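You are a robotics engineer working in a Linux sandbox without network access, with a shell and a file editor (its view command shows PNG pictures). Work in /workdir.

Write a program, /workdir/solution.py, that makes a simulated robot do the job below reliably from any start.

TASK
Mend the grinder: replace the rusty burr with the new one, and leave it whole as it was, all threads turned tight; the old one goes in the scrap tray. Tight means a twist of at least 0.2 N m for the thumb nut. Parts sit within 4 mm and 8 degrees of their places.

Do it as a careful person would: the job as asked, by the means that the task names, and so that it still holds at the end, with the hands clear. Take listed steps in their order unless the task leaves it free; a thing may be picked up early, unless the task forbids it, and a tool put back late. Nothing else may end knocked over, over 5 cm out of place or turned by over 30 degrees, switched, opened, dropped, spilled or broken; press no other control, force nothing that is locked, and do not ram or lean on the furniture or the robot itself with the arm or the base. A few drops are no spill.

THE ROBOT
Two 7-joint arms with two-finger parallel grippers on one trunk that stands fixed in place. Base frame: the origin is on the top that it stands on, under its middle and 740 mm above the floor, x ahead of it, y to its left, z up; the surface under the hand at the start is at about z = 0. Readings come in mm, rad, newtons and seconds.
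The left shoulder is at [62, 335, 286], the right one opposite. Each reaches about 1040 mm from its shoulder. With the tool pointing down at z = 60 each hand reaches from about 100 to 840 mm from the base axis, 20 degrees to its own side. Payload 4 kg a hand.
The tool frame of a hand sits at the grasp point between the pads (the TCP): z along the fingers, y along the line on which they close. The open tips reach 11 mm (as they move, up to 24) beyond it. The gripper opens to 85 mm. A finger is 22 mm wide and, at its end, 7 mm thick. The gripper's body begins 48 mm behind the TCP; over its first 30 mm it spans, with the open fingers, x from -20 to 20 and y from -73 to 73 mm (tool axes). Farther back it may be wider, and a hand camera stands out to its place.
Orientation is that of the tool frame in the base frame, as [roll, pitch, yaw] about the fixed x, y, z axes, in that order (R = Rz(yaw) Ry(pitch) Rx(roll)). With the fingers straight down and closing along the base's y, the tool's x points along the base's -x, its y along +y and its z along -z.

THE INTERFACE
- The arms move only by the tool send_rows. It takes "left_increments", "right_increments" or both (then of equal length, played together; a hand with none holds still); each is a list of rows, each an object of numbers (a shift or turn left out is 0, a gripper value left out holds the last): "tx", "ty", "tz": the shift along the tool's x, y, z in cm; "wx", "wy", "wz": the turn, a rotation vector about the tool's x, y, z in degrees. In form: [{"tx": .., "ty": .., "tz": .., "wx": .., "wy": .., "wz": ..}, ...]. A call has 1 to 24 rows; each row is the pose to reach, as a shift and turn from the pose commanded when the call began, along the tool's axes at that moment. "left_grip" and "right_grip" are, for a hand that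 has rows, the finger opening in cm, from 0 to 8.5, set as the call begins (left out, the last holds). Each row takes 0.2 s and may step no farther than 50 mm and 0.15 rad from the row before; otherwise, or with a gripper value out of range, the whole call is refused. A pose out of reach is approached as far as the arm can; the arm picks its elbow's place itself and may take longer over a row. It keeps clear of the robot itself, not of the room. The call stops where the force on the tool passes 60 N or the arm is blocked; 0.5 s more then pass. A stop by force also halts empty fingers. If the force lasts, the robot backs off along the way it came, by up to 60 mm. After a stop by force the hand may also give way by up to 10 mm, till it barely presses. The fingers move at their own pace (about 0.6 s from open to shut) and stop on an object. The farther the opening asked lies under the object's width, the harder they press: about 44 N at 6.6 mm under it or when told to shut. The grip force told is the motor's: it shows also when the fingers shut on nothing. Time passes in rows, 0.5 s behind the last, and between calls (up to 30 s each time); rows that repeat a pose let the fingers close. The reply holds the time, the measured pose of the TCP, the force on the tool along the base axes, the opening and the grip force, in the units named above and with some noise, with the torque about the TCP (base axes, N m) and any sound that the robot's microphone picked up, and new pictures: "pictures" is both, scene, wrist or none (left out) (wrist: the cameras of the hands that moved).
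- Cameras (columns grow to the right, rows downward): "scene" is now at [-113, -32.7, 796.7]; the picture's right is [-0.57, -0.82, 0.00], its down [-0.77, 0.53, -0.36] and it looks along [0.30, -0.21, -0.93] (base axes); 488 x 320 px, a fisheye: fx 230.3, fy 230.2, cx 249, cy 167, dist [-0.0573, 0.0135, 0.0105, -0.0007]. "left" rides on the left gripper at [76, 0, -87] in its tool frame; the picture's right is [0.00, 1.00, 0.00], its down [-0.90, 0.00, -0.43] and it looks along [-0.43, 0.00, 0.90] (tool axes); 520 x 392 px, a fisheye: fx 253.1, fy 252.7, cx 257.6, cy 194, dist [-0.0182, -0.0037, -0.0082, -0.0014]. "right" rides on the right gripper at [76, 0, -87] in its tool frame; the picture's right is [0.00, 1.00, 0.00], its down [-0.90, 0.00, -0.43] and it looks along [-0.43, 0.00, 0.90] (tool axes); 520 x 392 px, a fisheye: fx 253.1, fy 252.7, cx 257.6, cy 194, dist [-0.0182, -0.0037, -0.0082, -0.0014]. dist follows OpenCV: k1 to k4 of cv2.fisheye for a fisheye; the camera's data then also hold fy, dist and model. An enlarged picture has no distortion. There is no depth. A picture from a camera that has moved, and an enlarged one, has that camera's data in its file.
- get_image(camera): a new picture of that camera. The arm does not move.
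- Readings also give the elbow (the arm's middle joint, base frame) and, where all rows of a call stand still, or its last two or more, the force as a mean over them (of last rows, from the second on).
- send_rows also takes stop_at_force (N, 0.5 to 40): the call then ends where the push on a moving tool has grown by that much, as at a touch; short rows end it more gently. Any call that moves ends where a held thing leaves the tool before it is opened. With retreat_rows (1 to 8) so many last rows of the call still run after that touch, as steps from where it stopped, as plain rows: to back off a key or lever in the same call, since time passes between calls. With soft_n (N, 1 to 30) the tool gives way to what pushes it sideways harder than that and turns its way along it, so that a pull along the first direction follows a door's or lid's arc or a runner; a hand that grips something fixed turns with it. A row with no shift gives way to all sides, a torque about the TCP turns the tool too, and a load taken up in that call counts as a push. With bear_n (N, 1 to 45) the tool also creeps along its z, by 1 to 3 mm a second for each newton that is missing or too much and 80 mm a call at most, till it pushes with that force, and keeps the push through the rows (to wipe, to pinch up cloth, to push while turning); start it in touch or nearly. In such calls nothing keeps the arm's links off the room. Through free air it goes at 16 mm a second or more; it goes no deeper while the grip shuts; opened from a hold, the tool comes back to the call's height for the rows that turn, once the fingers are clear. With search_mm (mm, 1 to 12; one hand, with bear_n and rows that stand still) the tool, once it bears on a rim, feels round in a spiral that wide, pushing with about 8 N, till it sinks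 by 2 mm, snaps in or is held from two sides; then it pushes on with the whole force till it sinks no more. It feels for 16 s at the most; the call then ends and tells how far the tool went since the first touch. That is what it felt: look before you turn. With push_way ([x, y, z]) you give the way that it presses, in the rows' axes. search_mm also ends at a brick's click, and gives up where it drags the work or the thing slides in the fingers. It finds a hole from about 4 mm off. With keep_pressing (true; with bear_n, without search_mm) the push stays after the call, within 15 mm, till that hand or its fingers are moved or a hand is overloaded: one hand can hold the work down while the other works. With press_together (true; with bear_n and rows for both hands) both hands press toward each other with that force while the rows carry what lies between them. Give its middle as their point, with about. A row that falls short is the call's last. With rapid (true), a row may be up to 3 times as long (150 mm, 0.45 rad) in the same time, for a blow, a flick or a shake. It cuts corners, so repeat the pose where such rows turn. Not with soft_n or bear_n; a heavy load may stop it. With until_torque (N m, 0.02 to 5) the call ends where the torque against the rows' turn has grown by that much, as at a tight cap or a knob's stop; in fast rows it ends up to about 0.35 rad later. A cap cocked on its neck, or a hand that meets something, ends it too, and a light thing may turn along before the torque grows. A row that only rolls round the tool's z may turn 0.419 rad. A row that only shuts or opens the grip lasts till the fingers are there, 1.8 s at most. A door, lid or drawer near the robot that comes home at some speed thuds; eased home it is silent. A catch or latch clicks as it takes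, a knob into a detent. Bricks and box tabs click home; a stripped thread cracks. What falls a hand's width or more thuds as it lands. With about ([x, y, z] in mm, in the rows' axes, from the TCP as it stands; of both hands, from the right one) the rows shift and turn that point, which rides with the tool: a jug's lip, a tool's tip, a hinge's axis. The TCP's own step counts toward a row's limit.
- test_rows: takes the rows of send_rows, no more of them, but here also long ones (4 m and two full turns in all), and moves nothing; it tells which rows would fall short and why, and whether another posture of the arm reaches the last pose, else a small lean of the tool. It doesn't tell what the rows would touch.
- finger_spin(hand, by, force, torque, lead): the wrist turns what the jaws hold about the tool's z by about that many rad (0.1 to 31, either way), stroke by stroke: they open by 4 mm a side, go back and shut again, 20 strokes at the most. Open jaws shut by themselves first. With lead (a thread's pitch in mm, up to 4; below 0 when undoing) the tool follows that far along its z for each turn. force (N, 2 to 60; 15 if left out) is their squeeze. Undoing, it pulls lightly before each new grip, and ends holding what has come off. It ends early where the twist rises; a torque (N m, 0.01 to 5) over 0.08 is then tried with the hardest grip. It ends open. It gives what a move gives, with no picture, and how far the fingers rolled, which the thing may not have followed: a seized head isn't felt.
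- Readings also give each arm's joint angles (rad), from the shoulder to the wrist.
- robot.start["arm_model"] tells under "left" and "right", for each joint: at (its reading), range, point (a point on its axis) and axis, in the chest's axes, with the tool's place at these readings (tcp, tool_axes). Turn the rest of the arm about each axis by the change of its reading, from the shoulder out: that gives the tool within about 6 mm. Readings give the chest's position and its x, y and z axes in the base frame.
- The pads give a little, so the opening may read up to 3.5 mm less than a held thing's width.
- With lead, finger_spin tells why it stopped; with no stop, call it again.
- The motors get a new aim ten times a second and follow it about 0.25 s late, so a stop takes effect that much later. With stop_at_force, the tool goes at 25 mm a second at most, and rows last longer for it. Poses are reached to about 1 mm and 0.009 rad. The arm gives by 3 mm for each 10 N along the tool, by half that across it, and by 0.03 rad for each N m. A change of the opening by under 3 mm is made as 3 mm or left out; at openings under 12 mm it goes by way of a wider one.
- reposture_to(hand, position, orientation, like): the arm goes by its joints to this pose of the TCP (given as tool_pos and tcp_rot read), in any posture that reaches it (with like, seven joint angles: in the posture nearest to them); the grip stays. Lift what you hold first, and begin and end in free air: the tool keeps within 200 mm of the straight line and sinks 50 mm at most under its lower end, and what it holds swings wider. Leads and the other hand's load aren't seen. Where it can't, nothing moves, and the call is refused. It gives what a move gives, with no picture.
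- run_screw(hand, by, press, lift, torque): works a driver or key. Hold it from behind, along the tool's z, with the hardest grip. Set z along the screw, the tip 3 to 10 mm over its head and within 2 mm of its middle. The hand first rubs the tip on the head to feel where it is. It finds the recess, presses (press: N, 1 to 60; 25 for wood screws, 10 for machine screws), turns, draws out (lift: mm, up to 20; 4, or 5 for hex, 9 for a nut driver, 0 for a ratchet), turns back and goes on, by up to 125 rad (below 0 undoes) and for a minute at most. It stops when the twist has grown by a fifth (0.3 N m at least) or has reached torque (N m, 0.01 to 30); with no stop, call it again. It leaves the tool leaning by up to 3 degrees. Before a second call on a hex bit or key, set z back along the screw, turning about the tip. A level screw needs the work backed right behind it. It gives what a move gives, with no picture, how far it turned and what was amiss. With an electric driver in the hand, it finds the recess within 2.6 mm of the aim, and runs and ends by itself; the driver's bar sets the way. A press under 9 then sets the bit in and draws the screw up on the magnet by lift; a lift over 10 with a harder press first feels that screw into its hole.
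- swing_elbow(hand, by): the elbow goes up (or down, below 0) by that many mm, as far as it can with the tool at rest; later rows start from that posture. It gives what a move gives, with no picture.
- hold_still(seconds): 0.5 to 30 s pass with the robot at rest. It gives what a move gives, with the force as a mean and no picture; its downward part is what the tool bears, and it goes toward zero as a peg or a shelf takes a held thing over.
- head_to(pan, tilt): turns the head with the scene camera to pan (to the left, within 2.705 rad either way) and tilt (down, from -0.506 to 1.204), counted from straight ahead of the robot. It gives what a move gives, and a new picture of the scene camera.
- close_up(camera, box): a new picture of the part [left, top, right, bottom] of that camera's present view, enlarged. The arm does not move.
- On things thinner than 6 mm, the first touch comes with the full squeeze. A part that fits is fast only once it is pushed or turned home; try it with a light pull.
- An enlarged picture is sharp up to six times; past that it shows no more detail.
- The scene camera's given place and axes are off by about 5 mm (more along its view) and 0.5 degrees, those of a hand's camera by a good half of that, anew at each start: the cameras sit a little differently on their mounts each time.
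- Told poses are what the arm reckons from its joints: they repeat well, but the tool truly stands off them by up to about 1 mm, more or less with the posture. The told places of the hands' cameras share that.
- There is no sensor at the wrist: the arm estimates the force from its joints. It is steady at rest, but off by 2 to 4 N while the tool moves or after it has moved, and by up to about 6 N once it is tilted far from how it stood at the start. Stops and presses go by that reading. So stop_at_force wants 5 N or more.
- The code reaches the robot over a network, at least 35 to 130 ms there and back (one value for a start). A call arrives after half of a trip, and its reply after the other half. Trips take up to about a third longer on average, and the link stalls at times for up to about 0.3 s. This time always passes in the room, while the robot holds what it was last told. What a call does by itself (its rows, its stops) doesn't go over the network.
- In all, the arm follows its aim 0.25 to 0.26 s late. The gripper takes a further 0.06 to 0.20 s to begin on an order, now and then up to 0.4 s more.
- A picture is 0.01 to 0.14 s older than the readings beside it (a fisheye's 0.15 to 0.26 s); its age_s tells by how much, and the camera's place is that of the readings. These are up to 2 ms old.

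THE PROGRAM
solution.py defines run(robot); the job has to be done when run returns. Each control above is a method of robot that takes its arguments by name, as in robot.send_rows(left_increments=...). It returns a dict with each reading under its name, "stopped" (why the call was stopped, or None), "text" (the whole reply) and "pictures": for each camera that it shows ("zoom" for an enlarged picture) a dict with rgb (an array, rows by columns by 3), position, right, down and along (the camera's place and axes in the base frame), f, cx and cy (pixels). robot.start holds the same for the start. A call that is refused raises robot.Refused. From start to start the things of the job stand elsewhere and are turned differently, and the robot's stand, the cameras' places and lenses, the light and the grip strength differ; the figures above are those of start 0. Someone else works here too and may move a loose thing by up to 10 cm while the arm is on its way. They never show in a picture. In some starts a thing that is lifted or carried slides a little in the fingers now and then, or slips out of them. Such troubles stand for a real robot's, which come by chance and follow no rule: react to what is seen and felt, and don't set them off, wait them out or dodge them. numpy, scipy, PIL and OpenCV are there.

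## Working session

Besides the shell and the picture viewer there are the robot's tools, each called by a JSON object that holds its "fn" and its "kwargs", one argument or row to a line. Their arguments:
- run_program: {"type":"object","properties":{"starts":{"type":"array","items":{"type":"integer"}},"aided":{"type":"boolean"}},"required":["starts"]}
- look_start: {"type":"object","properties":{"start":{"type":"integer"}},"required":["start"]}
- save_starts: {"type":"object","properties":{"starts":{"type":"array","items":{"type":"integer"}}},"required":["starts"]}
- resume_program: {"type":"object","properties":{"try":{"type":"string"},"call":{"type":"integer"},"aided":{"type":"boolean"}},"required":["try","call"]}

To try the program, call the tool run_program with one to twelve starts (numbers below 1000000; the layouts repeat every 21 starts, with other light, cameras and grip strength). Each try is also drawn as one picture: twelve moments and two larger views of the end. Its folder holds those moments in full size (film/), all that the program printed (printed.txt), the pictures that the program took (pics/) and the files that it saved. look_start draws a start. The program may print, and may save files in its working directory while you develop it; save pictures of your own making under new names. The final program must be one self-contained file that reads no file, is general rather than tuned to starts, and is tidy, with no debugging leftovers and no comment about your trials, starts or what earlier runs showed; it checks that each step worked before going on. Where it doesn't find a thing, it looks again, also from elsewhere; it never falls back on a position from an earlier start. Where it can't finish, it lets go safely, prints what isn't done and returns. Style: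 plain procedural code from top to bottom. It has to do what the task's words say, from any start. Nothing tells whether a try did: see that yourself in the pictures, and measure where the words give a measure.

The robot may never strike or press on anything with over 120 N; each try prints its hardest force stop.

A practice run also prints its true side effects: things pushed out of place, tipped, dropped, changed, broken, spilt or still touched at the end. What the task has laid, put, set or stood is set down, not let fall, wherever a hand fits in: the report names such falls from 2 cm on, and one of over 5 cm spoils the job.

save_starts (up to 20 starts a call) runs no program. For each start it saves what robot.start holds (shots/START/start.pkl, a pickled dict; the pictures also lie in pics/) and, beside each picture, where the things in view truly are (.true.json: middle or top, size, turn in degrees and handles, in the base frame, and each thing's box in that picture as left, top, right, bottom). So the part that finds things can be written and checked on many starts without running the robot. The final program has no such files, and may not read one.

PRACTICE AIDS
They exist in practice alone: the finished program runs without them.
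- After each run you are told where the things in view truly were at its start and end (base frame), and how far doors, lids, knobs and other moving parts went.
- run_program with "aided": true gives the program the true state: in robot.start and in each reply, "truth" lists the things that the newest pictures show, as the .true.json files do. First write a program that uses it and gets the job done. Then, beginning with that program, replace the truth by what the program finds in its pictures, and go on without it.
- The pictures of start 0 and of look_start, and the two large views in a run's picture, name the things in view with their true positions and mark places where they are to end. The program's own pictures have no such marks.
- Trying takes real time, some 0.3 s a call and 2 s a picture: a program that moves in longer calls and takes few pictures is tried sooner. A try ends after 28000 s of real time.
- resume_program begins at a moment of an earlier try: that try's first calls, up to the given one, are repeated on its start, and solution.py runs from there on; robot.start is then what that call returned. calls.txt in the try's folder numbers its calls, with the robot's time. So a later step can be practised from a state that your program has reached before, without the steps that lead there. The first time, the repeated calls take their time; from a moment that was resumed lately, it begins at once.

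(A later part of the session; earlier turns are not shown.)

```bash
cd /workdir && cat src/f_job.py
```

```text
# ---------------------------------------------------------------- handling parts

# A hold is its middle, the ways round that the fingers may close on it, and the width there.
# Only a part's first hold is exact enough for the shaft; the others are for a part that has fallen.
ROUND = [turn("z", angle) for angle in range(0, 360, 30)]
ACROSS = [turn("z", 0), turn("z", 180)]
THROUGH = [turn("x", 90), turn("x", -90)]
ANY = []  # the nut is nearly a ball, and may be taken from any side
BURR_HOLDS = [((0, 0, 35), ROUND, 22), ((0, 0, 5), ROUND, 39), ((0, 0, 24), THROUGH, 48)]
HOLDS = {
    "nut": [((0, 0, 7), ROUND, 25), ((0, 0, 10), ANY, 26.3)],
    "old burr": BURR_HOLDS,
    "new burr": BURR_HOLDS,
    "bar": [((x, 0, 5.5), ACROSS, 22) for x in (0, 28, -28, 50, -50, 66, -66)] + [((x, 0, 5), THROUGH, 10) for x in (20, -20, 55, -55)],
    "crank": [((1, 0, 5.5), ACROSS, 22), ((83, 0, 30), ROUND, 24), ((45, 0, 5.5), ACROSS, 18)]
             + [((x, 0, 4.5), THROUGH, 9) for x in (45, 0)],
}
STANDS = 32  # a part set down at this slant still tips on to its base
HOVER = 60


def ways_round(name, ways):
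    """A hold's ways for the part as it lies: on a round part, they are turned so that the fingers close on the level."""
    part = S.pose[name]
    if ways is ANY:
        return [inv(part) @ shift(*part[:3, 3]) @ turn("z", angle) for angle in range(0, 360, 15)]
    level = np.degrees(np.arctan2(part[2, 1], part[2, 0])) if tilt(part) > 12 else 15
    return [turn("z", level) @ way for way in ways] if SYMMETRY[name] < 90 else ways


def grips(name):
    """Poses of the hand in the part's frame, each with its width and its hold's rank, the handiest first."""
    part, options = S.pose[name], []
    for rank, (centre, ways, width) in enumerate(HOLDS[name]):
        for way in ways_round(name, ways):
            roll = abs((part @ way)[2, 1])
            for lean, aside, depth in grid(range(-180, 180, 15), (0, 6, -6), (4, 1)) if roll < 0.72 else ():
                G = shift(*centre) @ way @ hand_pose((0, 0, 0), 0, lean) @ shift(aside, 0, depth - TIP)
                T = part @ G
                if hand_lean(T) < LEAN and abs(twist(T)) < TWIST and sum(np.less(gap(T, P), (8, 20)).all() for P in S.failed) < 2:
                    cost = hand_lean(T) + (twist(T) / 30) ** 2 + 5 * abs(aside) - 4 * depth + 100 * roll + 25 * min(rank, 2)
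                    options.append((cost, G, width, rank))
    return [option[1:] for option in sorted(options, key=lambda option: option[0])]


def workable(T, width, points):
    """Whether the hand can come down on T, opened for a part of that width."""
    return abs(twist(T)) < TWIST and hand_lean(T) < LEAN \
        and all(clearance(raised(T, by), width + SPARE, points) > 0 for by in (0, 10, 25, 50, 100, 150)) and reachable(T)


def free_spots(name):
    """Bare places on the table for a part, the handiest first."""
    places = grid(np.arange(170, 600, 20), np.arange(-300, 420, 20), [0])
    points = thinned(obstacles(name), 4000)[:, :2]
    room = np.array([norm(points - place[:2], axis=1).min() for place in places]) - SHAPES[name].radius
    reach = norm(places[:, :2] - SHOULDER[S.hand], axis=1)
    wanted = 65 if slant(name, S.pose[name]) < STANDS else 130
    cost = norm(places[:, :2] - S.pose["body"][:2, 3], axis=1) + ((reach - 380) / 12) ** 2 + 3 * np.maximum(wanted - room, 0)
    cost[(room < 25) | (reach < 280) | ~on_table(places, 130)] = np.inf
    spots = []
    while len(spots) < 4 and cost.min() < np.inf:
        spots.append(places[cost.argmin()])
        cost[norm(places - spots[-1], axis=1) < 90] = np.inf
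    return spots


def slant(name, T):
    """How far a part is from upright; the bar is the same either way up."""
    return min(tilt(T), 180 - tilt(T)) if name == "bar" else tilt(T)


def righted(name, R):
    """A turn that leaves a part nearly upright, made exactly so."""
    if slant(name, R) > 12:
        return R
    axis = unit(np.cross(R[:3, 2], (0, 0, np.sign(R[2, 2]))))
    return nudge(np.r_[0, 0, 0, axis * np.radians(slant(name, R))]) @ R


def targets(name, where, G, spots, allowed=180):
    """Poses for the part at a destination, in the grip G and within a slant: the most upright and handiest first."""
    if where == "shaft":
        seat = S.pose["body"] @ S.seat[name]
        poses = [seat @ turn("z", angle) for angle in range(0, 360, SYMMETRY[name])]
        poses.sort(key=lambda T: gap(T, seat)[1] if name == "bar" else abs(twist(T @ G)))
        return [T for T in poses if hand_lean(T @ G) < 15]
    turns = [righted(name, hand_pose((0, 0, 0), 0, lean) @ inv(G)) for lean in (0, 15, -15, 30, -30, 45)]
    turns.sort(key=lambda R: slant(name, R) > 1 if where == "tray" else (slant(name, R) + 5) // 10)
    wanted = twist(S.pose["body"] @ S.seat[name] @ G) if name == "crank" else np.clip(twist(S.pose[name] @ G), -60, 60)
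    poses = []
    for R in [R for R in turns if slant(name, R) < allowed]:
        for place in [middle("tray")] if where == "tray" else spots:
            for angle in sorted(range(-120, 121, 40), key=lambda angle: abs(wrap(angle - wanted))):
                yaw = polar(place)[1] + angle - hand_yaw(R @ G)
                poses.append(resting(name, turn("z", yaw) @ R, place, floor_under(name, place)))
    return poses


def plan(name, where):
    """A grip, its width and where it takes the part: to its destination, or else to a better place on the table."""
    unwind()
    everything, others, spots = obstacles(), obstacles(name), free_spots(name)
    options, free = grips(name), {}
    stops = [(where, 181 if where == "tray" else 1), ("table", STANDS), ("table", slant(name, S.pose[name]) - 55), ("table", 181)]
    for stop, allowed in stops:
        for index, (G, width, rank) in enumerate(options):
            goals = [] if free.get(index) is False or (stop == "shaft" and rank > 0) else targets(name, stop, G, spots, allowed)
            if goals and index not in free:
                free[index] = workable(S.pose[name] @ G, width, everything)
            if goals and free[index] and any(workable(raised(T @ G, 3), width, others) for T in goals):
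                return G, width, stop
    return None


def pick(name, G, width):
    """Grip a part and lift it clear; False if that didn't work."""
    planned = S.pose[name]
    grip(max(width + SPARE, 40))
    if not travel(raised(planned @ G, HOVER)):
        S.failed += [planned @ G] * 2
        return False
    for thing in ("body", name) if name in S.seated else (name,):
        if not see(thing):
            search(thing)
            return False
    distance, angle = gap(planned, S.pose[name])
    if distance > 8 or angle > 16:
        return False
    T = S.pose[name] @ G
    grip(width + SPARE)
    move(raised(T, 30))
    feel(T, 4.0)
    if gap(T, tool(S.hand))[0] < 4:
        grip(0)
        if abs(opening(S.hand) - width) < 3.5:
            return lift(name)
        grip(width + SPARE)
    S.failed.append(T)
    move(raised(S.aim, HOVER))
    return False


def lift(name):
    """Raise the gripped part until it is free; where it sticks, put it back."""
    T, before = S.aim, S.pose[name]
    S.held, S.held_width, S.in_hand = name, opening(S.hand), inv(tool(S.hand)) @ before
    if S.seated.pop(name, None) is not None and name == "nut":  # the last of the thread lets go under a light pull
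        move(raised(T, 2.5))
        T = spun(name, before, 30) @ inv(before) @ T
        move(raised(T, 2.5))
    low = underside(name, before)
    if S.held and not feel(raised(T, SHAFT_TIP + 12 - low if low > 60 else 30), 4.0, 12) and S.held:
        feel(T, 4.0)
        S.failed.append(T)
        release()
        keep(name, before)
    return S.held is not None


def release():
    """Open the fingers and draw the hand up."""
    S.held = None
    grip(S.held_width + SPARE)
    move(raised(S.aim, HOVER))
    grip(max(S.held_width + SPARE, 40))


def steer(T):
    """Go to T and make up for the sideways error that the arm reports; gives the pose to command."""
    aim = T
    for _ in range(3):
        if not feel(aim, 4.0):
            break
        error = (T[:3, 3] - tool(S.hand)[:3, 3]) * (1, 1, 0)
        if norm(error) < 0.35:
            break
        aim = shift(*0.7 * error) @ aim
    return aim


def first_goal(where):
    """The handiest pose for the held part at a destination that the hand can reach, or None."""
    name, G = S.held, inv(S.in_hand)
    points, spots = obstacles(name), free_spots(name)
    return next((T for T in targets(name, where, G, spots) if workable(raised(T @ G, 3), S.held_width, points)), None)


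def set_down(where):
    """Set the held part on the table or into the tray; False if it slipped out on the way."""
    name = S.held
    for _ in range(5):
        goal = first_goal(where)
        if goal is None:
            where = "table"
            continue
        arrived = travel(raised(goal @ inv(S.in_hand), 45))
        if S.held and where == "tray":
            before = middle("tray")
            if not see("tray"):
                search("tray")
            arrived = arrived and norm(middle("tray") - before) < 10
        if not S.held:
            return False
        if not arrived:
            continue
        see_held()
        T = goal @ inv(S.in_hand)
        if gap(T, S.aim)[1] > 5 and not workable(raised(T, 3), S.held_width, obstacles(name)):
            continue
        move(raised(T, 14))
        feel(raised(T, -3))
        if not S.held:
            return False
        if underside(name, S.pose[name]) < underside(name, goal) + 8:
            keep(name, shift(*(S.pose[name][:3, 3] - goal[:3, 3]) * (1, 1, 0)) @ goal)
            release()
            if slant(name, goal) > 1 or not see(name):
                search(name)
            return True
        if where == "table":
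            S.fixtures.append(middle(name, goal) + grid(*[np.arange(-20, 21, 4)] * 3))
        move(raised(S.aim, 45))
    raise RuntimeError(f"the {name} could not be set down")


def insert():
    """Put the held part on the shaft; where it won't go on, it is set back on the table."""
    name = S.held
    for miss in [(0, 0), (0, 0), (0, 0), (0.8, 0), (-0.8, 0), (0, 0.8), (0, -0.8)]:
        goal = first_goal("shaft")
        if goal is None:
            break
        on_body, entry = inv(S.pose["body"]) @ goal, SHAFT_TIP - goal[2, 3]
        travel(raised(goal @ inv(S.in_hand), entry + 22))
        if S.held and not see("body"):
            search("body")
        if not S.held:
            return False
        if gap(S.pose["body"] @ on_body, goal)[0] > 8:
            continue
        if not see_held():
            break
        goal = S.pose["body"] @ on_body
        T = shift(*miss) @ goal @ inv(S.in_hand)
        if hand_lean(T) > 15:
            break
        aim = steer(raised(T, entry + 3))
        if S.held:
            feel(raised(aim, -entry - 6), 2.5)
        if not S.held:
            return False
        see_held()
        if S.pose[name][2, 3] < goal[2, 3] + 2.5:
            keep(name, goal)
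            release()
            if not (see("body") and see(name)):
                search(name)
            return True
        feel(raised(S.aim, SHAFT_TIP + 12 - S.pose[name][2, 3]), 4.0, 15)
        if not S.held:
            return False
    set_down("table")
    return False


def is_seated(name):
    if name not in S.seated:
        return False
    seat = S.pose["body"] @ S.seat[name]
    return S.pose[name][2, 3] < seat[2, 3] + 2 and gap(twin(name, S.pose[name], seat), seat)[1] < (20 if name == "nut" else 7.5)


def bring(name, where):
    """Take a part to the table, the tray or the shaft, as often as it takes."""
    S.failed = []
    for _ in range(14):
        if name not in S.pose:
            search(name)
        if is_seated(name) if where == "shaft" else where == "table" and underside(name, S.pose[name]) < 10:
            return
        choice = plan(name, where)
        if choice and pick(name, *choice[:2]):
            placed = insert() if choice[2] == "shaft" else set_down(choice[2])
        else:
            placed = choice is None
        if placed and where == "tray" and in_tray(middle(name)):
            return
        if choice is None and not dig_out(name, where):
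            break
    raise RuntimeError(f"the {name} could not be brought to the {where}")


def dig_out(name, where):
    """Get at a part that has fallen into the hopper by taking off what sits above it; False if nothing does."""
    above = [part for part in ("crank", "bar") if part in S.seated and part != name]
    if not above or name in S.seated or underside(name, S.pose[name]) < 60:
        return False
    for part in above + [name]:
        bring(part, "table")
    for part in above[::-1] if where == "shaft" else ():
        bring(part, "shaft")
    return True


# ---------------------------------------------------------------- the nut

PITCH = 1.0
NUT_HOME = 162  # height of the nut's underside when it is tight
NUT_FREE = 168  # and before its thread takes
NUT_WIDTH = 25
STROKE = 240


def over_nut(height, angle):
    return twisted(above_body(height + 3 + TIP), angle)


def come_to_nut(angle):
    """Measure the nut and put the open fingers round it; gives its height."""
    for _ in range(4):
        unwind()
        grip(NUT_WIDTH + SPARE + 4)
        before = S.pose["body"]
        travel(raised(over_nut(NUT_FREE, angle), 45))
        if not see("body"):
            search("body")
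        elif gap(before, S.pose["body"])[0] < 8 and see("nut"):
            height = float(np.clip(S.pose["nut"][2, 3], NUT_HOME, NUT_FREE))
            move(raised(over_nut(height, angle), 22))
            if feel(over_nut(height, angle), 4.0):
                S.held_width = NUT_WIDTH
                return height
            move(raised(S.aim, 45))
    raise RuntimeError("the fingers could not be put round the nut")


def spin_nut(strokes):
    """Run the nut up its thread by so many strokes of the wrist, or down if they are negative."""
    way = np.sign(strokes)
    angles = np.linspace(-STROKE / 2, STROKE / 2, 21) * way
    height = come_to_nut(angles[0])
    for stroke in range(abs(strokes)):
        if stroke:
            send([over_nut(height, angle) for angle in angles[-2::-1]])
        grip(0)
        held = abs(opening(S.hand) - NUT_WIDTH) < 3
        climb = np.clip(height + way * PITCH * (STROKE / 2 + way * angles) / 360, NUT_HOME, NUT_FREE)
        turned = held and send([over_nut(z, angle) for z, angle in zip(climb[1:], angles[1:])])
        height = climb[-1]
        grip(NUT_WIDTH + 11)
        if not turned:
            break
    release()
    if not see("body"):
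        search("body")
    if not see("nut"):
        search("nut")


def take_nut_off():
    """Unscrew the nut, turning on for as long as it won't lift."""
    S.failed = []
    for _ in range(7):
        if "nut" not in S.pose:
            search("nut")
        if "nut" not in S.seated:
            break
        thread = max(NUT_FREE - S.pose["nut"][2, 3], 0)
        if thread > 0.7 or S.failed:
            spin_nut(int(np.ceil(thread / PITCH * 360 / STROKE + 0.5)))
            S.failed = []
        else:
            choice = plan("nut", "table")
            if choice and pick("nut", *choice[:2]):
                set_down("table")
    bring("nut", "table")


def tighten_nut():
    """Run the nut down, then turn it till the wrist feels the twist; False if it isn't tight then."""
    for _ in range(3):
        strokes = int((min(S.pose["nut"][2, 3] - 0.5, NUT_FREE) - NUT_HOME - 0.5) / PITCH * 360 / STROKE)
        if strokes < 2:
            break
        spin_nut(-strokes)
        if "nut" not in S.seated:
            return False
    for _ in range(5):
        come_to_nut(0)
        note(S.robot.finger_spin(hand=S.hand, by=6.28, force=20, torque=0.4, lead=PITCH))
        S.aim, felt = tool(S.hand), "rose to the torque" in S.now["text"]
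        release()
        if see("body") and see("nut") and felt and S.pose["nut"][2, 3] < NUT_HOME + 1.5:
            return True
    return False


# ---------------------------------------------------------------- the job

def begin(robot):
    S.robot, S.now = robot, robot.start
    S.lens = dict(robot.start["pictures"])
    S.on_hand = {hand: inv(tool(hand)) @ camera_pose(S.lens[hand]) for hand in HANDS}
    S.mount = {camera: np.eye(4) for camera in S.lens}
    S.table_tint = {camera: table_tint(picture) for camera, picture in S.lens.items()}
    S.calibrated, S.pose, S.last_seen, S.in_reach, S.failed, S.held = set(), {}, {}, {}, [], None
    S.fixtures = [lathe([(55, z) for z in range(0, 500, 15)]).reshape(-1, 3) + (*post, 0) for post in POSTS]
    S.seat = {"old burr": shift(z=94), "new burr": shift(z=94), "bar": shift(z=143), "crank": shift(z=153), "nut": shift(z=NUT_FREE)}
    S.seated = {**{part: S.seat[part] for part in ("old burr", "bar", "crank")}, "nut": shift(z=NUT_HOME)}
    for hand in HANDS:
        S.hand, S.aim = hand, tool(hand)
        park()
    boxes = [centre + grid(*np.linspace(-size, size, 6).T) for centre, size in hand_boxes(85)]
    S.fixtures.append(apply(tool("right"), np.vstack(boxes)))


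def survey():
    """Find everything on the table, and which way the crank points."""
    wide = overview()
    find_table(wide)
    find_leaflet(wide)
    for name in ("body", "tray", "new burr"):
        found = spot_in(name, "scene", wide)
        if found:
            keep(name, found[0])
        else:
            search(name)
    for _ in range(3):
        if calibrate():
            break
        search("body")
    else:
        raise RuntimeError("the grinder could not be measured")
    S.seat["crank"] = S.seat["crank"] @ turn("z", 90 * round(heading(S.seated["crank"]) / 90))
    locate("new burr")
    locate("tray")


def let_go():
    """Lower whatever is still in the hand on to a bare place."""
    name = S.held
    for place in free_spots(name)[:1]:
        travel(shift(*place[:2] - middle(name)[:2], 0) @ S.aim)
    if S.held:
        feel(raised(S.aim, -underside(name, S.pose[name]) - 3), 4.0)
    release()


def run(robot):
    begin(robot)
    try:
        survey()
        take_nut_off()
        bring("crank", "table")
        bring("bar", "table")
        bring("old burr", "tray")
        bring("new burr", "shaft")
        bring("bar", "shaft")
        bring("crank", "shaft")
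        for _ in range(3):
            bring("nut", "shaft")
            if tighten_nut():
                break
        else:
            raise RuntimeError("the nut is not tight")
        print("Done: the new burr is in, the nut is tight and the rusty burr is in the tray.")
    except (RuntimeError, robot.Refused) as trouble:
        print(f"The grinder is not mended: {trouble}.")
        if S.held:
            let_go()
    park()
```

```bash
cd /workdir && ls runs | tail -30 && cat dev/mk.sh dev/odd.sh && cat dev/z_dev.py dev/z_chaos.py && sed -n 150,215p runs/036_start65/calls.txt | cut -c1-220
```

```text
028_start51
028_start54
028_start55
028_start56
028_start57
028_start58
028_start59
028_start60
028_start61
028_start62
028_start64
029_start58
030_start58
031_start58
032_start58
033_start58
034_start58
035_start58
036_start63
036_start65
036_start66
036_start67
036_start68
036_start69
036_start70
036_start71
036_start72
036_start73
036_start74
036_start75
#!/bin/sh
# mk.sh final | mk.sh [p [parts [seed [most [resume]]]]]
cd /workdir; cat src/[a-y]_*.py > solution.py
if [ "$1" != final ]; then
cat dev/z_dev.py dev/z_chaos.py >> solution.py
echo "CHAOS = dict(p=${1:-0}, parts='${2:-nut,crank,bar,old burr,new burr}', seed=${3:-0}, most=${4:-4}, resume=${5:-None})" >> solution.py
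fi
python3 -c "import ast;ast.parse(open('/workdir/solution.py').read())" && wc -l solution.py
#!/bin/sh
# unusual events of runs
for d in "$@"; do echo "== $d $(grep -c unreachable $d/log.txt) unreach, $(grep -c 'steer()' $d/log.txt) steers, $(grep -c reposture $d/log.txt) repost, $(tail -1 $d/log.txt)"
grep -E "CHAOS|FOUND|-> False|-> None|dig_out|Traceback|Error|plan.*(lean [1-9][0-9]|w(39|24|18|10|9|23) |shaft. -> table)|\* send_rows" $d/log.txt | grep -vE "changed by as much|^.*insert.. -> False|feel False" | sed -E 's/; the commanded.*//; s/send_rows//; s/ +/ /g; s/^ *[0-9.]+ //; s/F \[[^]]*\] //; s/stopped in row (.*) \(left hand\):/r\1/; s/ grip \[.*//; s/(FOUND.*rel \[[^]]*\]) \[[^]]*\]/\1/; s/\.0([],])/\1/g' | cut -c1-130 | head -${N:-14}; done


# ---- development logging
import pickle, time, traceback
_N = {'body':'coffee grinder','old burr':'rusty burr','new burr':'new burr','bar':'bridge bar','crank':'grinder crank','nut':'thumb nut','tray':'scrap tray','leaflet':'leaflet'}
_L = SimpleNamespace(file=None, depth=0, calls=0, truth={}, fits=[], clock=0, zooms=0, arm=[])
def _log(*a):
    print(f"{_L.clock:6.1f} #{_L.calls:<4d}" + '  '*_L.depth, *a, file=_L.file, flush=True)
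def _p(name, T):
    s = f"{np.round(T[:3,3],1).tolist()} h{heading(T):.0f} t{tilt(T):.1f}"
    t = _L.truth.get(_N[name])
    if t: s += f" [true d{np.round(middle(name,T)-t['centre'],1).tolist()} h{t['yaw']:.0f} t{t.get('tilt')}]"
    return s
class _Robot:
    def __init__(s, r): s.r = r; s.start = r.start; s.Refused = r.Refused
    def __getattr__(s, k):
        def f(**kw):
            _L.calls += 1
            r = getattr(s.r, k)(**kw)
            _L.clock = r.get('clock', _L.clock)
            if r.get('pictures') and 'truth' in r: _L.truth = {x['name']: x for x in r['truth']}
            if k not in ('test_rows', 'close_up'): _L.arm.append((_L.calls, k, len(kw.get('left_increments', [])), r['left_tool_pos'], r['left_joint angles'], r['left_elbow'], r['clock']))
            if k == 'test_rows':
                if 'every row' not in r['text']: _log('unreachable:', r['text'][:110])
            elif k == 'reposture_to': _log('reposture', S.now['left_joint angles'], '->', r['left_joint angles'], r['stopped'])
            elif k == 'swing_elbow': _log('swing', S.now['left_elbow'], '->', r['left_elbow'], r['stopped'])
            elif k != 'close_up':
                extra = [l[:160] for l in r['text'].split('\n') if l and not l.startswith(('clock','left_','right_','chest','head','left joints','right joints','Picture','picture','hardest press','stops so far'))]
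                if r.get('stopped') or (extra and k != 'head_to'): _log('*', k, r['left_tool_pos'], 'F', r['left_contact_force'], 'w', r['left_gripper_width'], extra)
            return r
        return f
def _wrap(n, show=None, enter=True):
    g = globals()[n]
    def f(*a, **k):
        args = ','.join(str(x) for x in a if isinstance(x, (str, int)))
        if enter: _log(f'{n}({args})')
        _L.depth += 1
        try: r = g(*a, **k)
        finally: _L.depth -= 1
        if show: _log(f'{n}({args}) ->', show(r, *a))
        return r
    globals()[n] = f
_look = look
def look(camera, point, radius):
    v = _look(camera, point, radius); v.call = _L.calls; v.index = _L.zooms; _L.zooms += 1; v.width = opening('left'); return v
_best_fit = best_fit
def best_fit(name, guesses, views, *a, **k):
    T, m = _best_fit(name, guesses, views, *a, **k)
    e, c = agreement(name, T, views)
    _log(f"fit {name} {views[0].camera}{[v.call for v in views]} {'held ' if S.held == name else ''}q={m:.2f} e={e:.2f} c={c:.2f}", _p(name, T))
    _L.fits.append(dict(name=name, T=T, q=m, guesses=guesses, pose=dict(S.pose), seated=dict(S.seated), table=S.table, fixtures=S.fixtures, held=S.held, mount=dict(S.mount), tint=S.table_tint, truth=_L.truth,
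        views=[dict(call=v.call, index=v.index, eye=v.eye, camera=v.camera, focal=v.focal, centre=v.centre, size=v.size, fingers=v.fingers, width=v.width) for v in views]))
    return T, m
_feel = feel
def feel(T, *a, **k):
    r = _feel(T, *a, **k)
    if _L.depth and S.held: _log('feel', r, 'aim', np.round(T[:3,3],1).tolist(), 'off', np.round(tool(S.hand)[:3,3]-T[:3,3],2).tolist(), 'F', S.now['left_contact_force'])
    return r
for _n in ('search', 'bring', 'spin_nut', 'set_down', 'survey', 'overview', 'tighten_nut', 'search_shaft', 'dig_out'): _wrap(_n)
_wrap('pick', lambda r, *a: f"{r} w={opening(S.hand)}", False)
_wrap('insert', lambda r: r)
_wrap('plan', lambda r, n, w: r and f"{r[2]} w{r[1]} lean {hand_lean(S.pose[n] @ r[0]):.0f} twist {twist(S.pose[n] @ r[0]):.0f} grip {np.round(r[0][:3,3],1).tolist()}", False)
_wrap('calibrate', lambda r: f"{S.calibrated} {np.round(S.mount['left'][:3,3],2).tolist()} {np.round(Rotation.from_matrix(S.mount['left'][:3,:3]).as_rotvec(degrees=True),2).tolist()} " + _p('body', S.pose['body']))
_wrap('steer', lambda r, T: f"err {np.round(tool(S.hand)[:3,3]-T[:3,3],2).tolist()} bias {np.round(r[:2,3]-T[:2,3],2).tolist()} ang {gap(tool(S.hand),T)[1]:.2f}", False)
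_wrap('see_held', lambda r: f"{r} in hand {np.round(S.in_hand[:3,3],2).tolist()} tilt {180-tilt(S.in_hand):.1f}", False)
_wrap('lose', lambda r, n: np.round(S.last_seen[n][:3,3]).tolist(), False)
_run = run
def run(robot):
    _L.file = open('log.txt', 'w'); t0 = time.process_time()
    try: _run(_Robot(robot))
    except Exception:
        _log(traceback.format_exc()); print(traceback.format_exc()[-400:])
    finally:
        _log('cpu', round(time.process_time()-t0)); pickle.dump(_L.fits, open('fits.pkl', 'wb')); pickle.dump(_L.arm, open('arm.pkl', 'wb'))

# ---- development: injected drops, saved states and resuming
import copy
_C = SimpleNamespace(rng=None, at=None, states={}, step=0, drops=0)
_send, _lift = send, lift
def lift(name):
    if _C.rng is None: _C.rng = np.random.default_rng(int(abs(S.pose['body'][:2, 3]).sum() * 1000) + CHAOS['seed'])
    _C.at = None
    if CHAOS['parts'] == 'one': CHAOS['parts'] = str(_C.rng.choice(['nut', 'crank', 'bar', 'old burr,new burr']))
    if _C.drops < CHAOS['most'] and name in CHAOS['parts'] and _C.rng.random() < CHAOS['p']:
        _C.at = _L.clock + (_C.rng.uniform(1.0, 5.5) if _C.rng.random() < 0.8 else _C.rng.uniform(5, 11))
    return _lift(name)
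def send(poses, **options):
    if not S.held: _C.at = None
    if _C.at is None or len(poses) < 2: return _send(poses, **options)
    if CHAOS['p'] > 1:
        off = np.array([norm((P @ S.in_hand)[:2, 3] - S.pose['body'][:2, 3]) for P in poses])
        ks = [k for k in range(len(poses) - 1) if 8 < off[k + 1] < 65]
        if not ks: return _send(poses, **options)
        k = int(_C.rng.choice(ks)); P = blend(poses[k], poses[k + 1], _C.rng.random()); poses = poses[:k + 1] + [P] * 3; k += 2
    elif _L.clock + 0.2 * len(poses) < _C.at: return _send(poses, **options)
    else: k = int(np.clip((_C.at - _L.clock) / 0.2, 0, len(poses) - 2))
    _C.at = None; name = S.held
    if k and not _send(poses[:k], **options): return False
    if not S.held: return False
    _C.drops += 1
    _log(f'CHAOS drop {name} from', np.round(S.pose[name][:3, 3] - S.pose['body'][:3, 3]).tolist())
    _send(poses[k:k + 3], left_grip=(S.held_width + 6) / 10)
    grip(0)
    if S.held: lose(S.held)
    return False
def _snapshot():
    _C.states[_L.calls] = (_C.step, copy.deepcopy({k: v for k, v in vars(S).items() if k not in ('robot', 'now')}))
_plan, _search = plan, search
def plan(name, where):
    _snapshot(); return _plan(name, where)
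def search(name):
    if name in FALLEN and 'body' in S.pose and not S.held: _snapshot()
    _search(name)
    t = _L.truth.get(_N[name])
    if t and name in FALLEN: _log('FOUND', name, 'rel', np.round(np.subtract(t['centre'], S.pose['body'][:3, 3])).tolist(), _p(name, S.pose[name]))
_ORDER = [("nut", "table"), ("crank", "table"), ("bar", "table"), ("old burr", "tray"), ("new burr", "shaft"), ("bar", "shaft"), ("crank", "shaft"), ("nut", "shaft")]
_bring = bring
def bring(name, where):
    if _L.depth == 0 and (name, where) in _ORDER: _C.step = _ORDER.index((name, where))
    return _bring(name, where)
_run0 = _run
def _run(robot):
    try:
        if not CHAOS.get('resume'): return _run0(robot)
        folder, call, steps = CHAOS['resume']
        step, state = pickle.load(open(f'/workdir/runs/{folder}/states.pkl', 'rb'))[call]
        vars(S).update(state); S.robot, S.now, _L.calls = robot, robot.start, call
        note(robot.hold_still(seconds=0.5))
        for name, where in _ORDER[step:step + steps]: take_nut_off() if (name, where) == _ORDER[0] else bring(name, where)
        print('resumed steps done')
    finally:
        pickle.dump(_C.states, open('states.pkl', 'wb'))
150 263.6 s send_rows
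151 266.6 s send_rows
152 266.8 s test_rows
153 270.6 s send_rows
154 270.7 s close_up
155 272.1 s send_rows
156 274.5 s send_rows
157 275.9 s send_rows
158 277.5 s send_rows
159 278.5 s send_rows
160 278.6 s close_up
161 279.1 s test_rows
162 279.2 s test_rows
163 280.1 s send_rows
164 283.9 s send_rows
165 284.0 s close_up
166 284.1 s close_up
167 284.7 s close_up
168 286.2 s send_rows
169 287.4 s send_rows
170 289.6 s send_rows
171 290.6 s send_rows
172 292.8 s send_rows
173 294.4 s hold_still
174 296.2 s send_rows
175 296.3 s test_rows
176 298.3 s send_rows
177 298.4 s close_up
178 298.5 s close_up
179 299.0 s close_up
180 299.6 s test_rows
181 299.6 s test_rows
182 300.8 s send_rows
183 302.5 s send_rows
184 302.6 s close_up
185 302.7 s close_up
186 303.2 s close_up
187 305.0 s send_rows
188 306.2 s send_rows
189 308.4 s send_rows
190 309.4 s send_rows
191 312.2 s send_rows
192 313.8 s hold_still
193 315.2 s send_rows
194 315.3 s test_rows
195 317.1 s send_rows
196 317.4 s close_up
197 317.5 s close_up
198 318.0 s close_up
199 318.5 s test_rows
200 318.6 s test_rows
201 320.0 s send_rows
202 321.8 s send_rows
203 321.9 s close_up
204 322.0 s close_up
205 322.6 s close_up
206 324.0 s send_rows
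207 325.2 s send_rows
208 327.4 s send_rows
209 328.6 s send_rows
210 334.0 s send_rows
211 334.2 s test_rows
212 338.1 s send_rows
213 338.1 s close_up
214 338.4 s close_up
215 339.9 s send_rows
```

```bash
cd /workdir && cat runs/036_start65/log.txt | cut -c1-200 | sed -n 1,140p
```

```text
   9.0 #3    swing [143.0, 487.0, 667.0] -> [116.0, 420.0, 692.8] None
  16.1 #5    survey()
  16.1 #5      overview()
  18.2 #8      fit leaflet scene[8] q=0.77 e=0.77 c=0.97 [619.0, 15.6, 3.0] h-80 t0.5
  18.2 #9      fit body scene[9] q=0.58 e=0.58 c=0.82 [204.5, 107.8, -3.3] h-85 t0.2 [true d[3.2, -1.4, -3.3] h-85 t0]
  18.2 #10     fit tray scene[10] q=0.71 e=0.71 c=0.92 [348.8, -129.7, -1.4] h4 t0.1
  18.2 #11     fit new burr scene[11] q=0.52 e=0.52 c=0.42 [353.7, 62.7, 0.3] h1 t0.1 [true d[-2.2, -2.3, 0.3] h107 t0]
  18.2 #12     fit new burr scene[12] q=0.00 e=0.04 c=0.00 [727.9, 270.0, -0.7] h1 t0.0 [true d[371.9, 205.0, -0.7] h107 t0]
  18.2 #13     fit new burr scene[13] q=0.05 e=0.05 c=1.00 [71.9, -307.3, 0.2] h4 t0.0 [true d[-284.1, -372.3, 0.2] h107 t0]
  18.2 #14     fit new burr scene[14] q=0.09 e=0.09 c=0.22 [769.4, 295.4, 1.1] h4 t0.1 [true d[413.4, 230.4, 1.1] h107 t0]
  18.2 #14     calibrate()
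  29.5 #19       fit body left[18, 19] q=0.65 e=0.65 c=0.75 [202.9, 107.4, -0.1] h-85 t0.2 [true d[2.1, -1.4, -0.1] h-85 t0]
  36.6 #23       reposture [-0.136, 0.086, -1.218, 1.527, 0.082, 1.583, 1.682] -> [0.513, 0.023, -0.49, 1.543, 0.012, 1.58, 1.758] None
  41.5 #27       fit body left[26, 27] q=0.66 e=0.66 c=0.68 [206.3, 107.6, 0.0] h-85 t0.2 [true d[5.5, -1.0, 0.0] h-85 t0]
  46.5 #33       fit body left[32, 33] q=0.68 e=0.68 c=0.69 [205.6, 110.7, -0.0] h-85 t0.1 [true d[4.5, 1.8, -0.0] h-85 t0]
  46.5 #35       search_shaft(crank)
  46.5 #35         fit crank left[20, 28, 34] q=0.66 e=0.66 c=0.94 [204.6, 109.0, 152.9] h-85 t0.4 [true d[-0.0, 0.2, -0.3] h-85 t0]
  46.5 #35     calibrate() -> {'left'} [1.59, 1.21, 0.72] [-0.15, -0.21, 0.23] [204.6, 109.1, -0.0] h-85 t0.0 [true d[3.6, 0.1, -0.0] h-85 t0]
  57.2 #38     fit new burr left[38] q=0.53 e=0.53 c=0.23 [357.0, 65.3, 0.0] h7 t0.0 [true d[1.0, 0.3, 0.0] h107 t0]
  60.2 #41     fit tray left[41] q=0.70 e=0.70 c=0.88 [352.4, -128.2, -0.0] h4 t0.0 [true d[0.4, -0.2, -0.5] h-176 t0]
  60.2 #41   spin_nut(10)
  72.3 #45     swing [313.1, 395.9, 615.9] -> [122.1, 372.9, 700.1] None
  72.3 #47     fit body left[46, 47] q=0.69 e=0.69 c=0.73 [204.6, 109.5, 0.0] h-85 t0.0 [true d[3.6, 0.5, 0.0] h-85 t0]
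  72.3 #48     fit nut left[48] q=0.90 e=0.90 c=0.95 [204.4, 109.5, 162.6] h-85 t0.1 [true d[0.3, 0.5, 1.1] h-85 t0]
 193.5 #94     fit body left[93, 94] q=0.61 e=0.61 c=0.65 [204.7, 109.0, 0.0] h-85 t0.0 [true d[3.7, -0.0, 0.0] h-85 t0]
 193.5 #95     fit nut left[95] q=0.92 e=0.92 c=0.78 [204.6, 109.2, 168.9] h-76 t0.2 [true d[0.6, 0.2, 1.4] h165 t0]
 193.5 #97   plan(nut,table) -> table w25 lean 0 twist -3 grip [-0.0, 0.0, 26.7]
 200.7 #101    fit body left[100, 101] q=0.61 e=0.61 c=0.69 [204.3, 109.1, -0.0] h-85 t0.0 [true d[3.3, 0.1, -0.0] h-85 t0]
 200.7 #102    fit nut left[102] q=0.77 e=0.77 c=0.90 [204.1, 108.8, 168.5] h-75 t0.1 [true d[0.1, -0.2, 1.0] h165 t0]
 212.6 #109    feel True aim [204.1, 108.7, 214.7] off [-1.11, -1.05, 1.09] F [0.3, 0.2, -1.3]
 212.6 #109  pick(nut,25) -> True w=26.0
 212.6 #109  set_down(table)
 215.9 #112      fit nut left[112] held q=0.78 e=0.78 c=0.94 [348.4, 180.1, 44.3] h-4 t0.1 [true d[0.4, 0.0, -0.2] h-124 t0]
 215.9 #112    see_held() -> True in hand [-1.02, -0.02, 27.76] tilt 0.1
 220.3 #114    * send_rows [350.1, 179.6, 27.7] F [0.7, -0.1, 1.2] w 26.0 ["stopped in row 9 (left hand): the force on the tool changed by as much as was asked; the commanded pose now lies on the row'
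 220.3 #114    feel False aim [350.9, 180.2, 24.8] off [-0.83, -0.57, 2.94] F [0.7, -0.1, 1.2]
 223.7 #118    fit nut left[118] q=0.85 e=0.85 c=0.93 [349.4, 179.4, 0.0] h-3 t0.0 [true d[0.4, 0.4, -0.5] h-123 t0]
 223.7 #118  bring(nut,table)
 223.7 #118  bring(crank,table)
 223.7 #120    plan(crank,table) -> table w22 lean 0 twist -27 grip [1.0, 0.0, 25.2]
 230.2 #124      fit body left[123, 124] q=0.66 e=0.66 c=0.71 [204.4, 109.1, -0.0] h-86 t0.0 [true d[3.4, 0.1, -0.0] h-85 t0]
 230.2 #125      fit crank left[125] q=0.77 e=0.77 c=0.99 [204.2, 108.8, 153.0] h-86 t0.4 [true d[0.2, -0.2, -0.5] h-86 t0]
 239.7 #130      feel True aim [204.1, 107.7, 213.3] off [-0.87, -0.33, -0.45] F [0.4, -1.6, 0.2]
 239.7 #130    pick(crank,22) -> True w=22.0
 239.7 #130    set_down(table)
 243.7 #133        fit crank left[133] held q=0.82 e=0.82 c=0.88 [226.4, -39.3, 43.0] h-152 t0.4 [true d[0.4, 0.7, -0.5] h-152 t1]
 243.7 #133      see_held() -> True in hand [-1.12, 0.23, 24.49] tilt 0.5
 247.8 #135      * send_rows [225.6, -40.9, 24.3] F [-1.0, 1.2, 1.0] w 22.0 ["stopped in row 9 (left hand): the force on the tool changed by as much as was asked; the commanded pose now lies on the ro
 247.8 #135      feel False aim [226.0, -40.8, 21.5] off [-0.38, -0.06, 2.82] F [-1.0, 1.2, 1.0]
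 251.4 #139      fit crank left[139] q=0.73 e=0.73 c=0.94 [227.0, -40.3, -0.0] h-152 t0.0 [true d[0.9, 1.0, -0.5] h-152 t0]
 251.4 #139  bring(bar,table)
 251.4 #141    plan(bar,table) -> table w22 lean 0 twist -28 grip [0.0, 0.0, 25.2]
 256.8 #145      fit body left[144, 145] q=0.64 e=0.64 c=0.67 [204.0, 108.8, 0.0] h-85 t0.0 [true d[3.0, -0.2, 0.0] h-85 t0]
 256.8 #146      fit bar left[146] q=0.78 e=0.78 c=0.98 [203.8, 108.6, 142.7] h-85 t0.2 [true d[-0.2, 0.5, -0.3] h-85 t0]
 266.6 #151      feel True aim [203.7, 108.5, 213.4] off [-0.6, 0.41, 0.2] F [-1.3, -0.8, -1.1]
 266.6 #151    pick(bar,22) -> True w=22.0
 266.6 #151    set_down(table)
 270.6 #154        fit bar left[154] held q=0.82 e=0.82 c=0.88 [390.4, 319.9, 45.2] h-43 t0.2 [true d[-0.6, -0.1, 0.2] h-43 t0]
 270.6 #154      see_held() -> True in hand [0.39, 0.33, 24.5] tilt 0.3
 274.5 #156      feel True aim [390.0, 320.4, 21.5] off [0.62, -0.61, 2.9] F [0.5, 0.2, 5.5]
 278.5 #160      fit bar left[160] q=0.89 e=0.89 c=0.90 [390.9, 319.6, 0.0] h-43 t0.0 [true d[-0.1, 0.6, 0.0] h-43 t0]
 278.5 #160  bring(old burr,tray)
 278.5 #162    plan(old burr,tray) -> tray w22 lean 0 twist -13 grip [-0.0, 0.0, 54.7]
 283.9 #166      fit body left[165, 166] q=0.61 e=0.61 c=0.78 [204.4, 109.1, -0.0] h-86 t0.0 [true d[3.4, 0.1, -0.0] h-85 t0]
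 283.9 #167      fit old burr left[167] q=0.59 e=0.59 c=0.99 [204.2, 108.6, 93.8] h-83 t0.1 [true d[0.2, -0.3, -0.2] h-85 t0]
 292.8 #172      * send_rows [202.9, 110.8, 167.1] F [-2.1, 3.4, -1.3] w 9.5 ["stopped in row 8 (left hand): the force on the tool changed by as much as was asked; the commanded pose now lies on the r
 292.8 #172      lose(old burr) -> [203.0, 111.0, 113.0]
 292.8 #172    pick(old burr,22) -> False w=9.5
 292.8 #172    search(old burr)
 298.3 #178      fit body left[177, 178] q=0.64 e=0.64 c=0.62 [202.4, 111.9, -0.0] h-84 t0.0 [true d[3.4, 0.9, -0.0] h-84 t0]
 298.3 #179      search_shaft(old burr)
 298.3 #179        fit old burr left[179] q=0.62 e=0.62 c=0.98 [202.2, 111.6, 93.4] h-80 t0.4 [true d[0.1, 0.5, -0.6] h-89 t0]
 298.3 #179    FOUND old burr rel [-0.0, -1.0, 118.0] [202.2, 111.6, 93.4] h-80 t0.4 [true d[0.1, 0.5, -0.6] h-89 t0]
 298.3 #181    plan(old burr,tray) -> tray w22 lean 0 twist -7 grip [-0.0, 0.0, 54.7]
 302.5 #185      fit body left[184, 185] q=0.67 e=0.67 c=0.74 [202.5, 111.7, 0.0] h-84 t0.0 [true d[3.5, 0.7, 0.0] h-84 t0]
 302.5 #186      fit old burr left[186] q=0.61 e=0.61 c=0.99 [202.2, 111.1, 94.3] h-73 t0.1 [true d[0.2, 0.1, 0.3] h-89 t0]
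 312.2 #191      * send_rows [203.0, 109.7, 181.8] F [2.4, -2.6, -0.3] w 6.8 ['stopped in row 10 (left hand): the held thing left the tool; the commanded pose is now the measured one']
 312.2 #191      lose(old burr) -> [202.0, 111.0, 127.0]
 312.2 #191    pick(old burr,22) -> False w=6.8
 312.2 #191    search(old burr)
 317.1 #197      fit body left[196, 197] q=0.68 e=0.68 c=0.59 [202.4, 111.6, -0.0] h-69 t0.0 [true d[3.4, 1.6, -0.0] h-68 t0]
 317.1 #198      search_shaft(old burr)
 317.1 #198        fit old burr left[198] q=0.55 e=0.55 c=0.96 [202.6, 111.6, 94.9] h-61 t0.3 [true d[0.6, -0.2, 0.9] h-77 t0]
 317.1 #198    FOUND old burr rel [-0.0, 0.0, 118.0] [202.6, 111.6, 94.9] h-61 t0.3 [true d[0.6, -0.2, 0.9] h-77 t0]
 317.1 #200    plan(old burr,tray) -> tray w22 lean 0 twist -18 grip [0.0, 0.0, 54.7]
 321.8 #204      fit body left[203, 204] q=0.67 e=0.67 c=0.76 [202.3, 111.7, 0.0] h-69 t0.0 [true d[3.3, 1.7, 0.0] h-68 t0]
 321.8 #205      fit old burr left[205] q=0.58 e=0.58 c=0.99 [202.6, 112.0, 94.5] h-61 t0.1 [true d[0.6, 0.0, 0.5] h-77 t0]
 334.0 #210      feel True aim [202.6, 112.0, 242.7] off [-0.36, 1.16, -0.13] F [-0.9, 0.7, -0.4]
 334.0 #210    pick(old burr,22) -> True w=22.0
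 334.0 #210    set_down(tray)
 338.1 #213      fit tray left[213] q=0.70 e=0.70 c=0.89 [352.1, -127.4, -0.0] h4 t0.0 [true d[0.1, 0.6, -0.5] h-176 t0]
 338.1 #214        fit old burr left[214] held q=0.56 e=0.56 c=0.97 [352.0, -127.0, 47.0] h-43 t0.5 [true d[0.9, 0.2, -0.0] h-58 t0]
 338.1 #214      see_held() -> True in hand [1.84, -0.22, 54.2] tilt 0.9
 342.3 #216      feel True aim [351.8, -127.4, 55.2] off [-0.33, 1.59, 3.58] F [-1.7, 1.5, 7.6]
 346.8 #220      fit old burr left[220] q=0.61 e=0.61 c=0.99 [351.5, -126.5, 4.0] h-47 t0.0 [true d[0.5, 0.5, 0.0] h-58 t0]
 346.8 #220  bring(new burr,shaft)
 346.8 #222    plan(new burr,shaft) -> shaft w22 lean 0 twist -5 grip [0.0, 0.0, 54.7]
 350.6 #225      fit new burr left[225] q=0.52 e=0.52 c=0.39 [356.6, 64.9, -0.0] h1 t0.0 [true d[0.6, -0.1, -0.0] h107 t0]
 359.0 #230      feel True aim [356.6, 64.9, 84.7] off [-0.69, 1.6, -0.5] F [0.3, -1.6, -1.5]
 359.0 #230    pick(new burr,22) -> True w=20.5
 359.0 #230    insert()
 362.4 #234      fit body left[233, 234] q=0.68 e=0.68 c=0.87 [202.7, 111.9, -0.0] h-69 t0.0 [true d[3.7, 1.9, -0.0] h-68 t0]
 362.4 #235        fit new burr left[235] held q=0.56 e=0.56 c=0.65 [202.2, 112.5, 197.6] h-9 t0.1 [true d[0.2, -0.5, -0.4] h102 t0]
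 362.4 #235      see_held() -> True in hand [1.87, 0.15, 53.44] tilt 0.2
 365.1 #236        feel True aim [201.6, 113.3, 232.4] off [-0.24, 1.37, -0.34] F [1.1, 0.9, 1.0]
 365.9 #237        feel True aim [201.8, 112.4, 232.4] off [-0.5, 1.22, 0.06] F [-0.9, 1.5, -1.2]
 366.7 #238        feel True aim [202.0, 112.2, 232.4] off [-0.84, 1.41, -0.24] F [-0.9, 1.6, -1.2]
 366.7 #238      steer() -> err [-0.44, 0.27, -0.24] bias [0.71, -1.33] ang 0.17
 375.4 #240      * send_rows [202.0, 113.5, 148.3] F [-0.1, 0.6, 1.7] w 20.5 ["stopped in row 12 (left hand): the force on the tool changed by as much as was asked; the commanded pose now lies on the 
 375.4 #240      feel False aim [202.3, 112.0, 144.4] off [-0.34, 1.49, 3.86] F [-0.1, 0.6, 1.7]
 375.4 #241        fit new burr left[241] held q=0.57 e=0.57 c=1.00 [202.9, 112.1, 94.4] h-9 t0.4 [true d[-0.0, -0.1, 0.4] h103 t0]
 375.4 #241      see_held() -> True in hand [1.68, 0.18, 53.9] tilt 0.4
 379.4 #246      fit body left[245, 246] q=0.61 e=0.61 c=0.91 [202.3, 111.8, -0.0] h-69 t0.0 [true d[3.3, 1.8, -0.0] h-68 t0]
 379.4 #247      fit new burr left[247] q=0.61 e=0.61 c=1.00 [202.8, 112.2, 94.3] h-18 t0.0 [true d[-0.2, 0.2, 0.3] h103 t0]
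 379.4 #247    insert() -> True
 379.4 #247  bring(bar,shaft)
 379.4 #249    plan(bar,shaft) -> shaft w22 lean 0 twist -41 grip [0.0, 0.0, 25.2]
 385.4 #252      fit bar left[252] q=0.88 e=0.88 c=0.91 [391.5, 319.2, 0.0] h-43 t0.0 [true d[0.5, 0.2, 0.0] h-43 t0]
 393.5 #257      feel True aim [391.5, 319.2, 55.2] off [0.05, 0.86, 0.6] F [0.6, -1.4, -1.0]
 393.5 #257    pick(bar,22) -> True w=22.0
 393.5 #257    insert()
 397.7 #261      fit body left[260, 261] q=0.73 e=0.73 c=0.82 [202.7, 111.6, 0.0] h-69 t0.0 [true d[3.7, 1.6, 0.0] h-68 t0]
 397.7 #262        fit bar left[262] held q=0.72 e=0.72 c=0.93 [201.8, 112.2, 197.4] h-69 t0.1 [true d[-0.2, 0.2, 0.4] h-69 t0]
 397.7 #262      see_held() -> True in hand [0.36, -0.38, 26.01] tilt 0.2
 400.3 #263        feel True aim [202.1, 111.7, 205.0] off [0.21, -0.12, -0.22] F [1.6, -0.3, -1.1]
 400.3 #263      steer() -> err [0.21, -0.12, -0.22] bias [0.0, 0.0] ang 0.19
 404.4 #264      * send_rows [202.1, 111.6, 168.9] F [-1.0, -1.1, -0.5] w 22.0 ["stopped in row 16 (left hand): the force on the tool changed by as much as was asked; the commanded pose now lies on th
 404.4 #264      feel False aim [202.1, 111.7, 166.0] off [0.01, -0.12, 2.89] F [-1.0, -1.1, -0.5]
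 404.4 #265        fit bar left[265] held q=0.72 e=0.72 c=0.98 [202.1, 111.7, 142.6] h-69 t0.3 [true d[0.1, -0.4, -0.4] h-68 t0]
 404.4 #265      see_held() -> True in hand [-0.02, 0.09, 26.33] tilt 0.2
 408.4 #270      fit body left[269, 270] q=0.72 e=0.72 c=0.93 [202.1, 111.8, 0.0] h-69 t0.0 [true d[3.1, 1.8, 0.0] h-68 t0]
 408.4 #271      fit bar left[271] q=0.80 e=0.80 c=0.98 [202.0, 111.8, 143.1] h-69 t0.1 [true d[0.0, -0.2, 0.1] h-68 t0]
 408.4 #271    insert() -> True
 408.4 #271  bring(crank,shaft)
 408.4 #273    plan(crank,shaft) -> shaft w22 lean 0 twist -86 grip [1.0, 0.0, 25.2]
 414.9 #276      fit crank left[276] q=0.64 e=0.64 c=0.94 [227.0, -40.3, 0.0] h-152 t0.0 [true d[0.9, 0.9, -0.5] h-152 t0]
 423.0 #281      feel True aim [226.1, -40.8, 55.2] off [-0.6, 0.78, -0.5] F [-0.8, -0.8, -2.3]
 423.0 #281    pick(crank,22) -> True w=22.0
 423.0 #281    insert()
 427.6 #285      fit body left[284, 285] q=0.74 e=0.74 c=0.87 [202.4, 111.6, -0.0] h-69 t0.0 [true d[3.4, 1.6, -0.0] h-68 t0]
```

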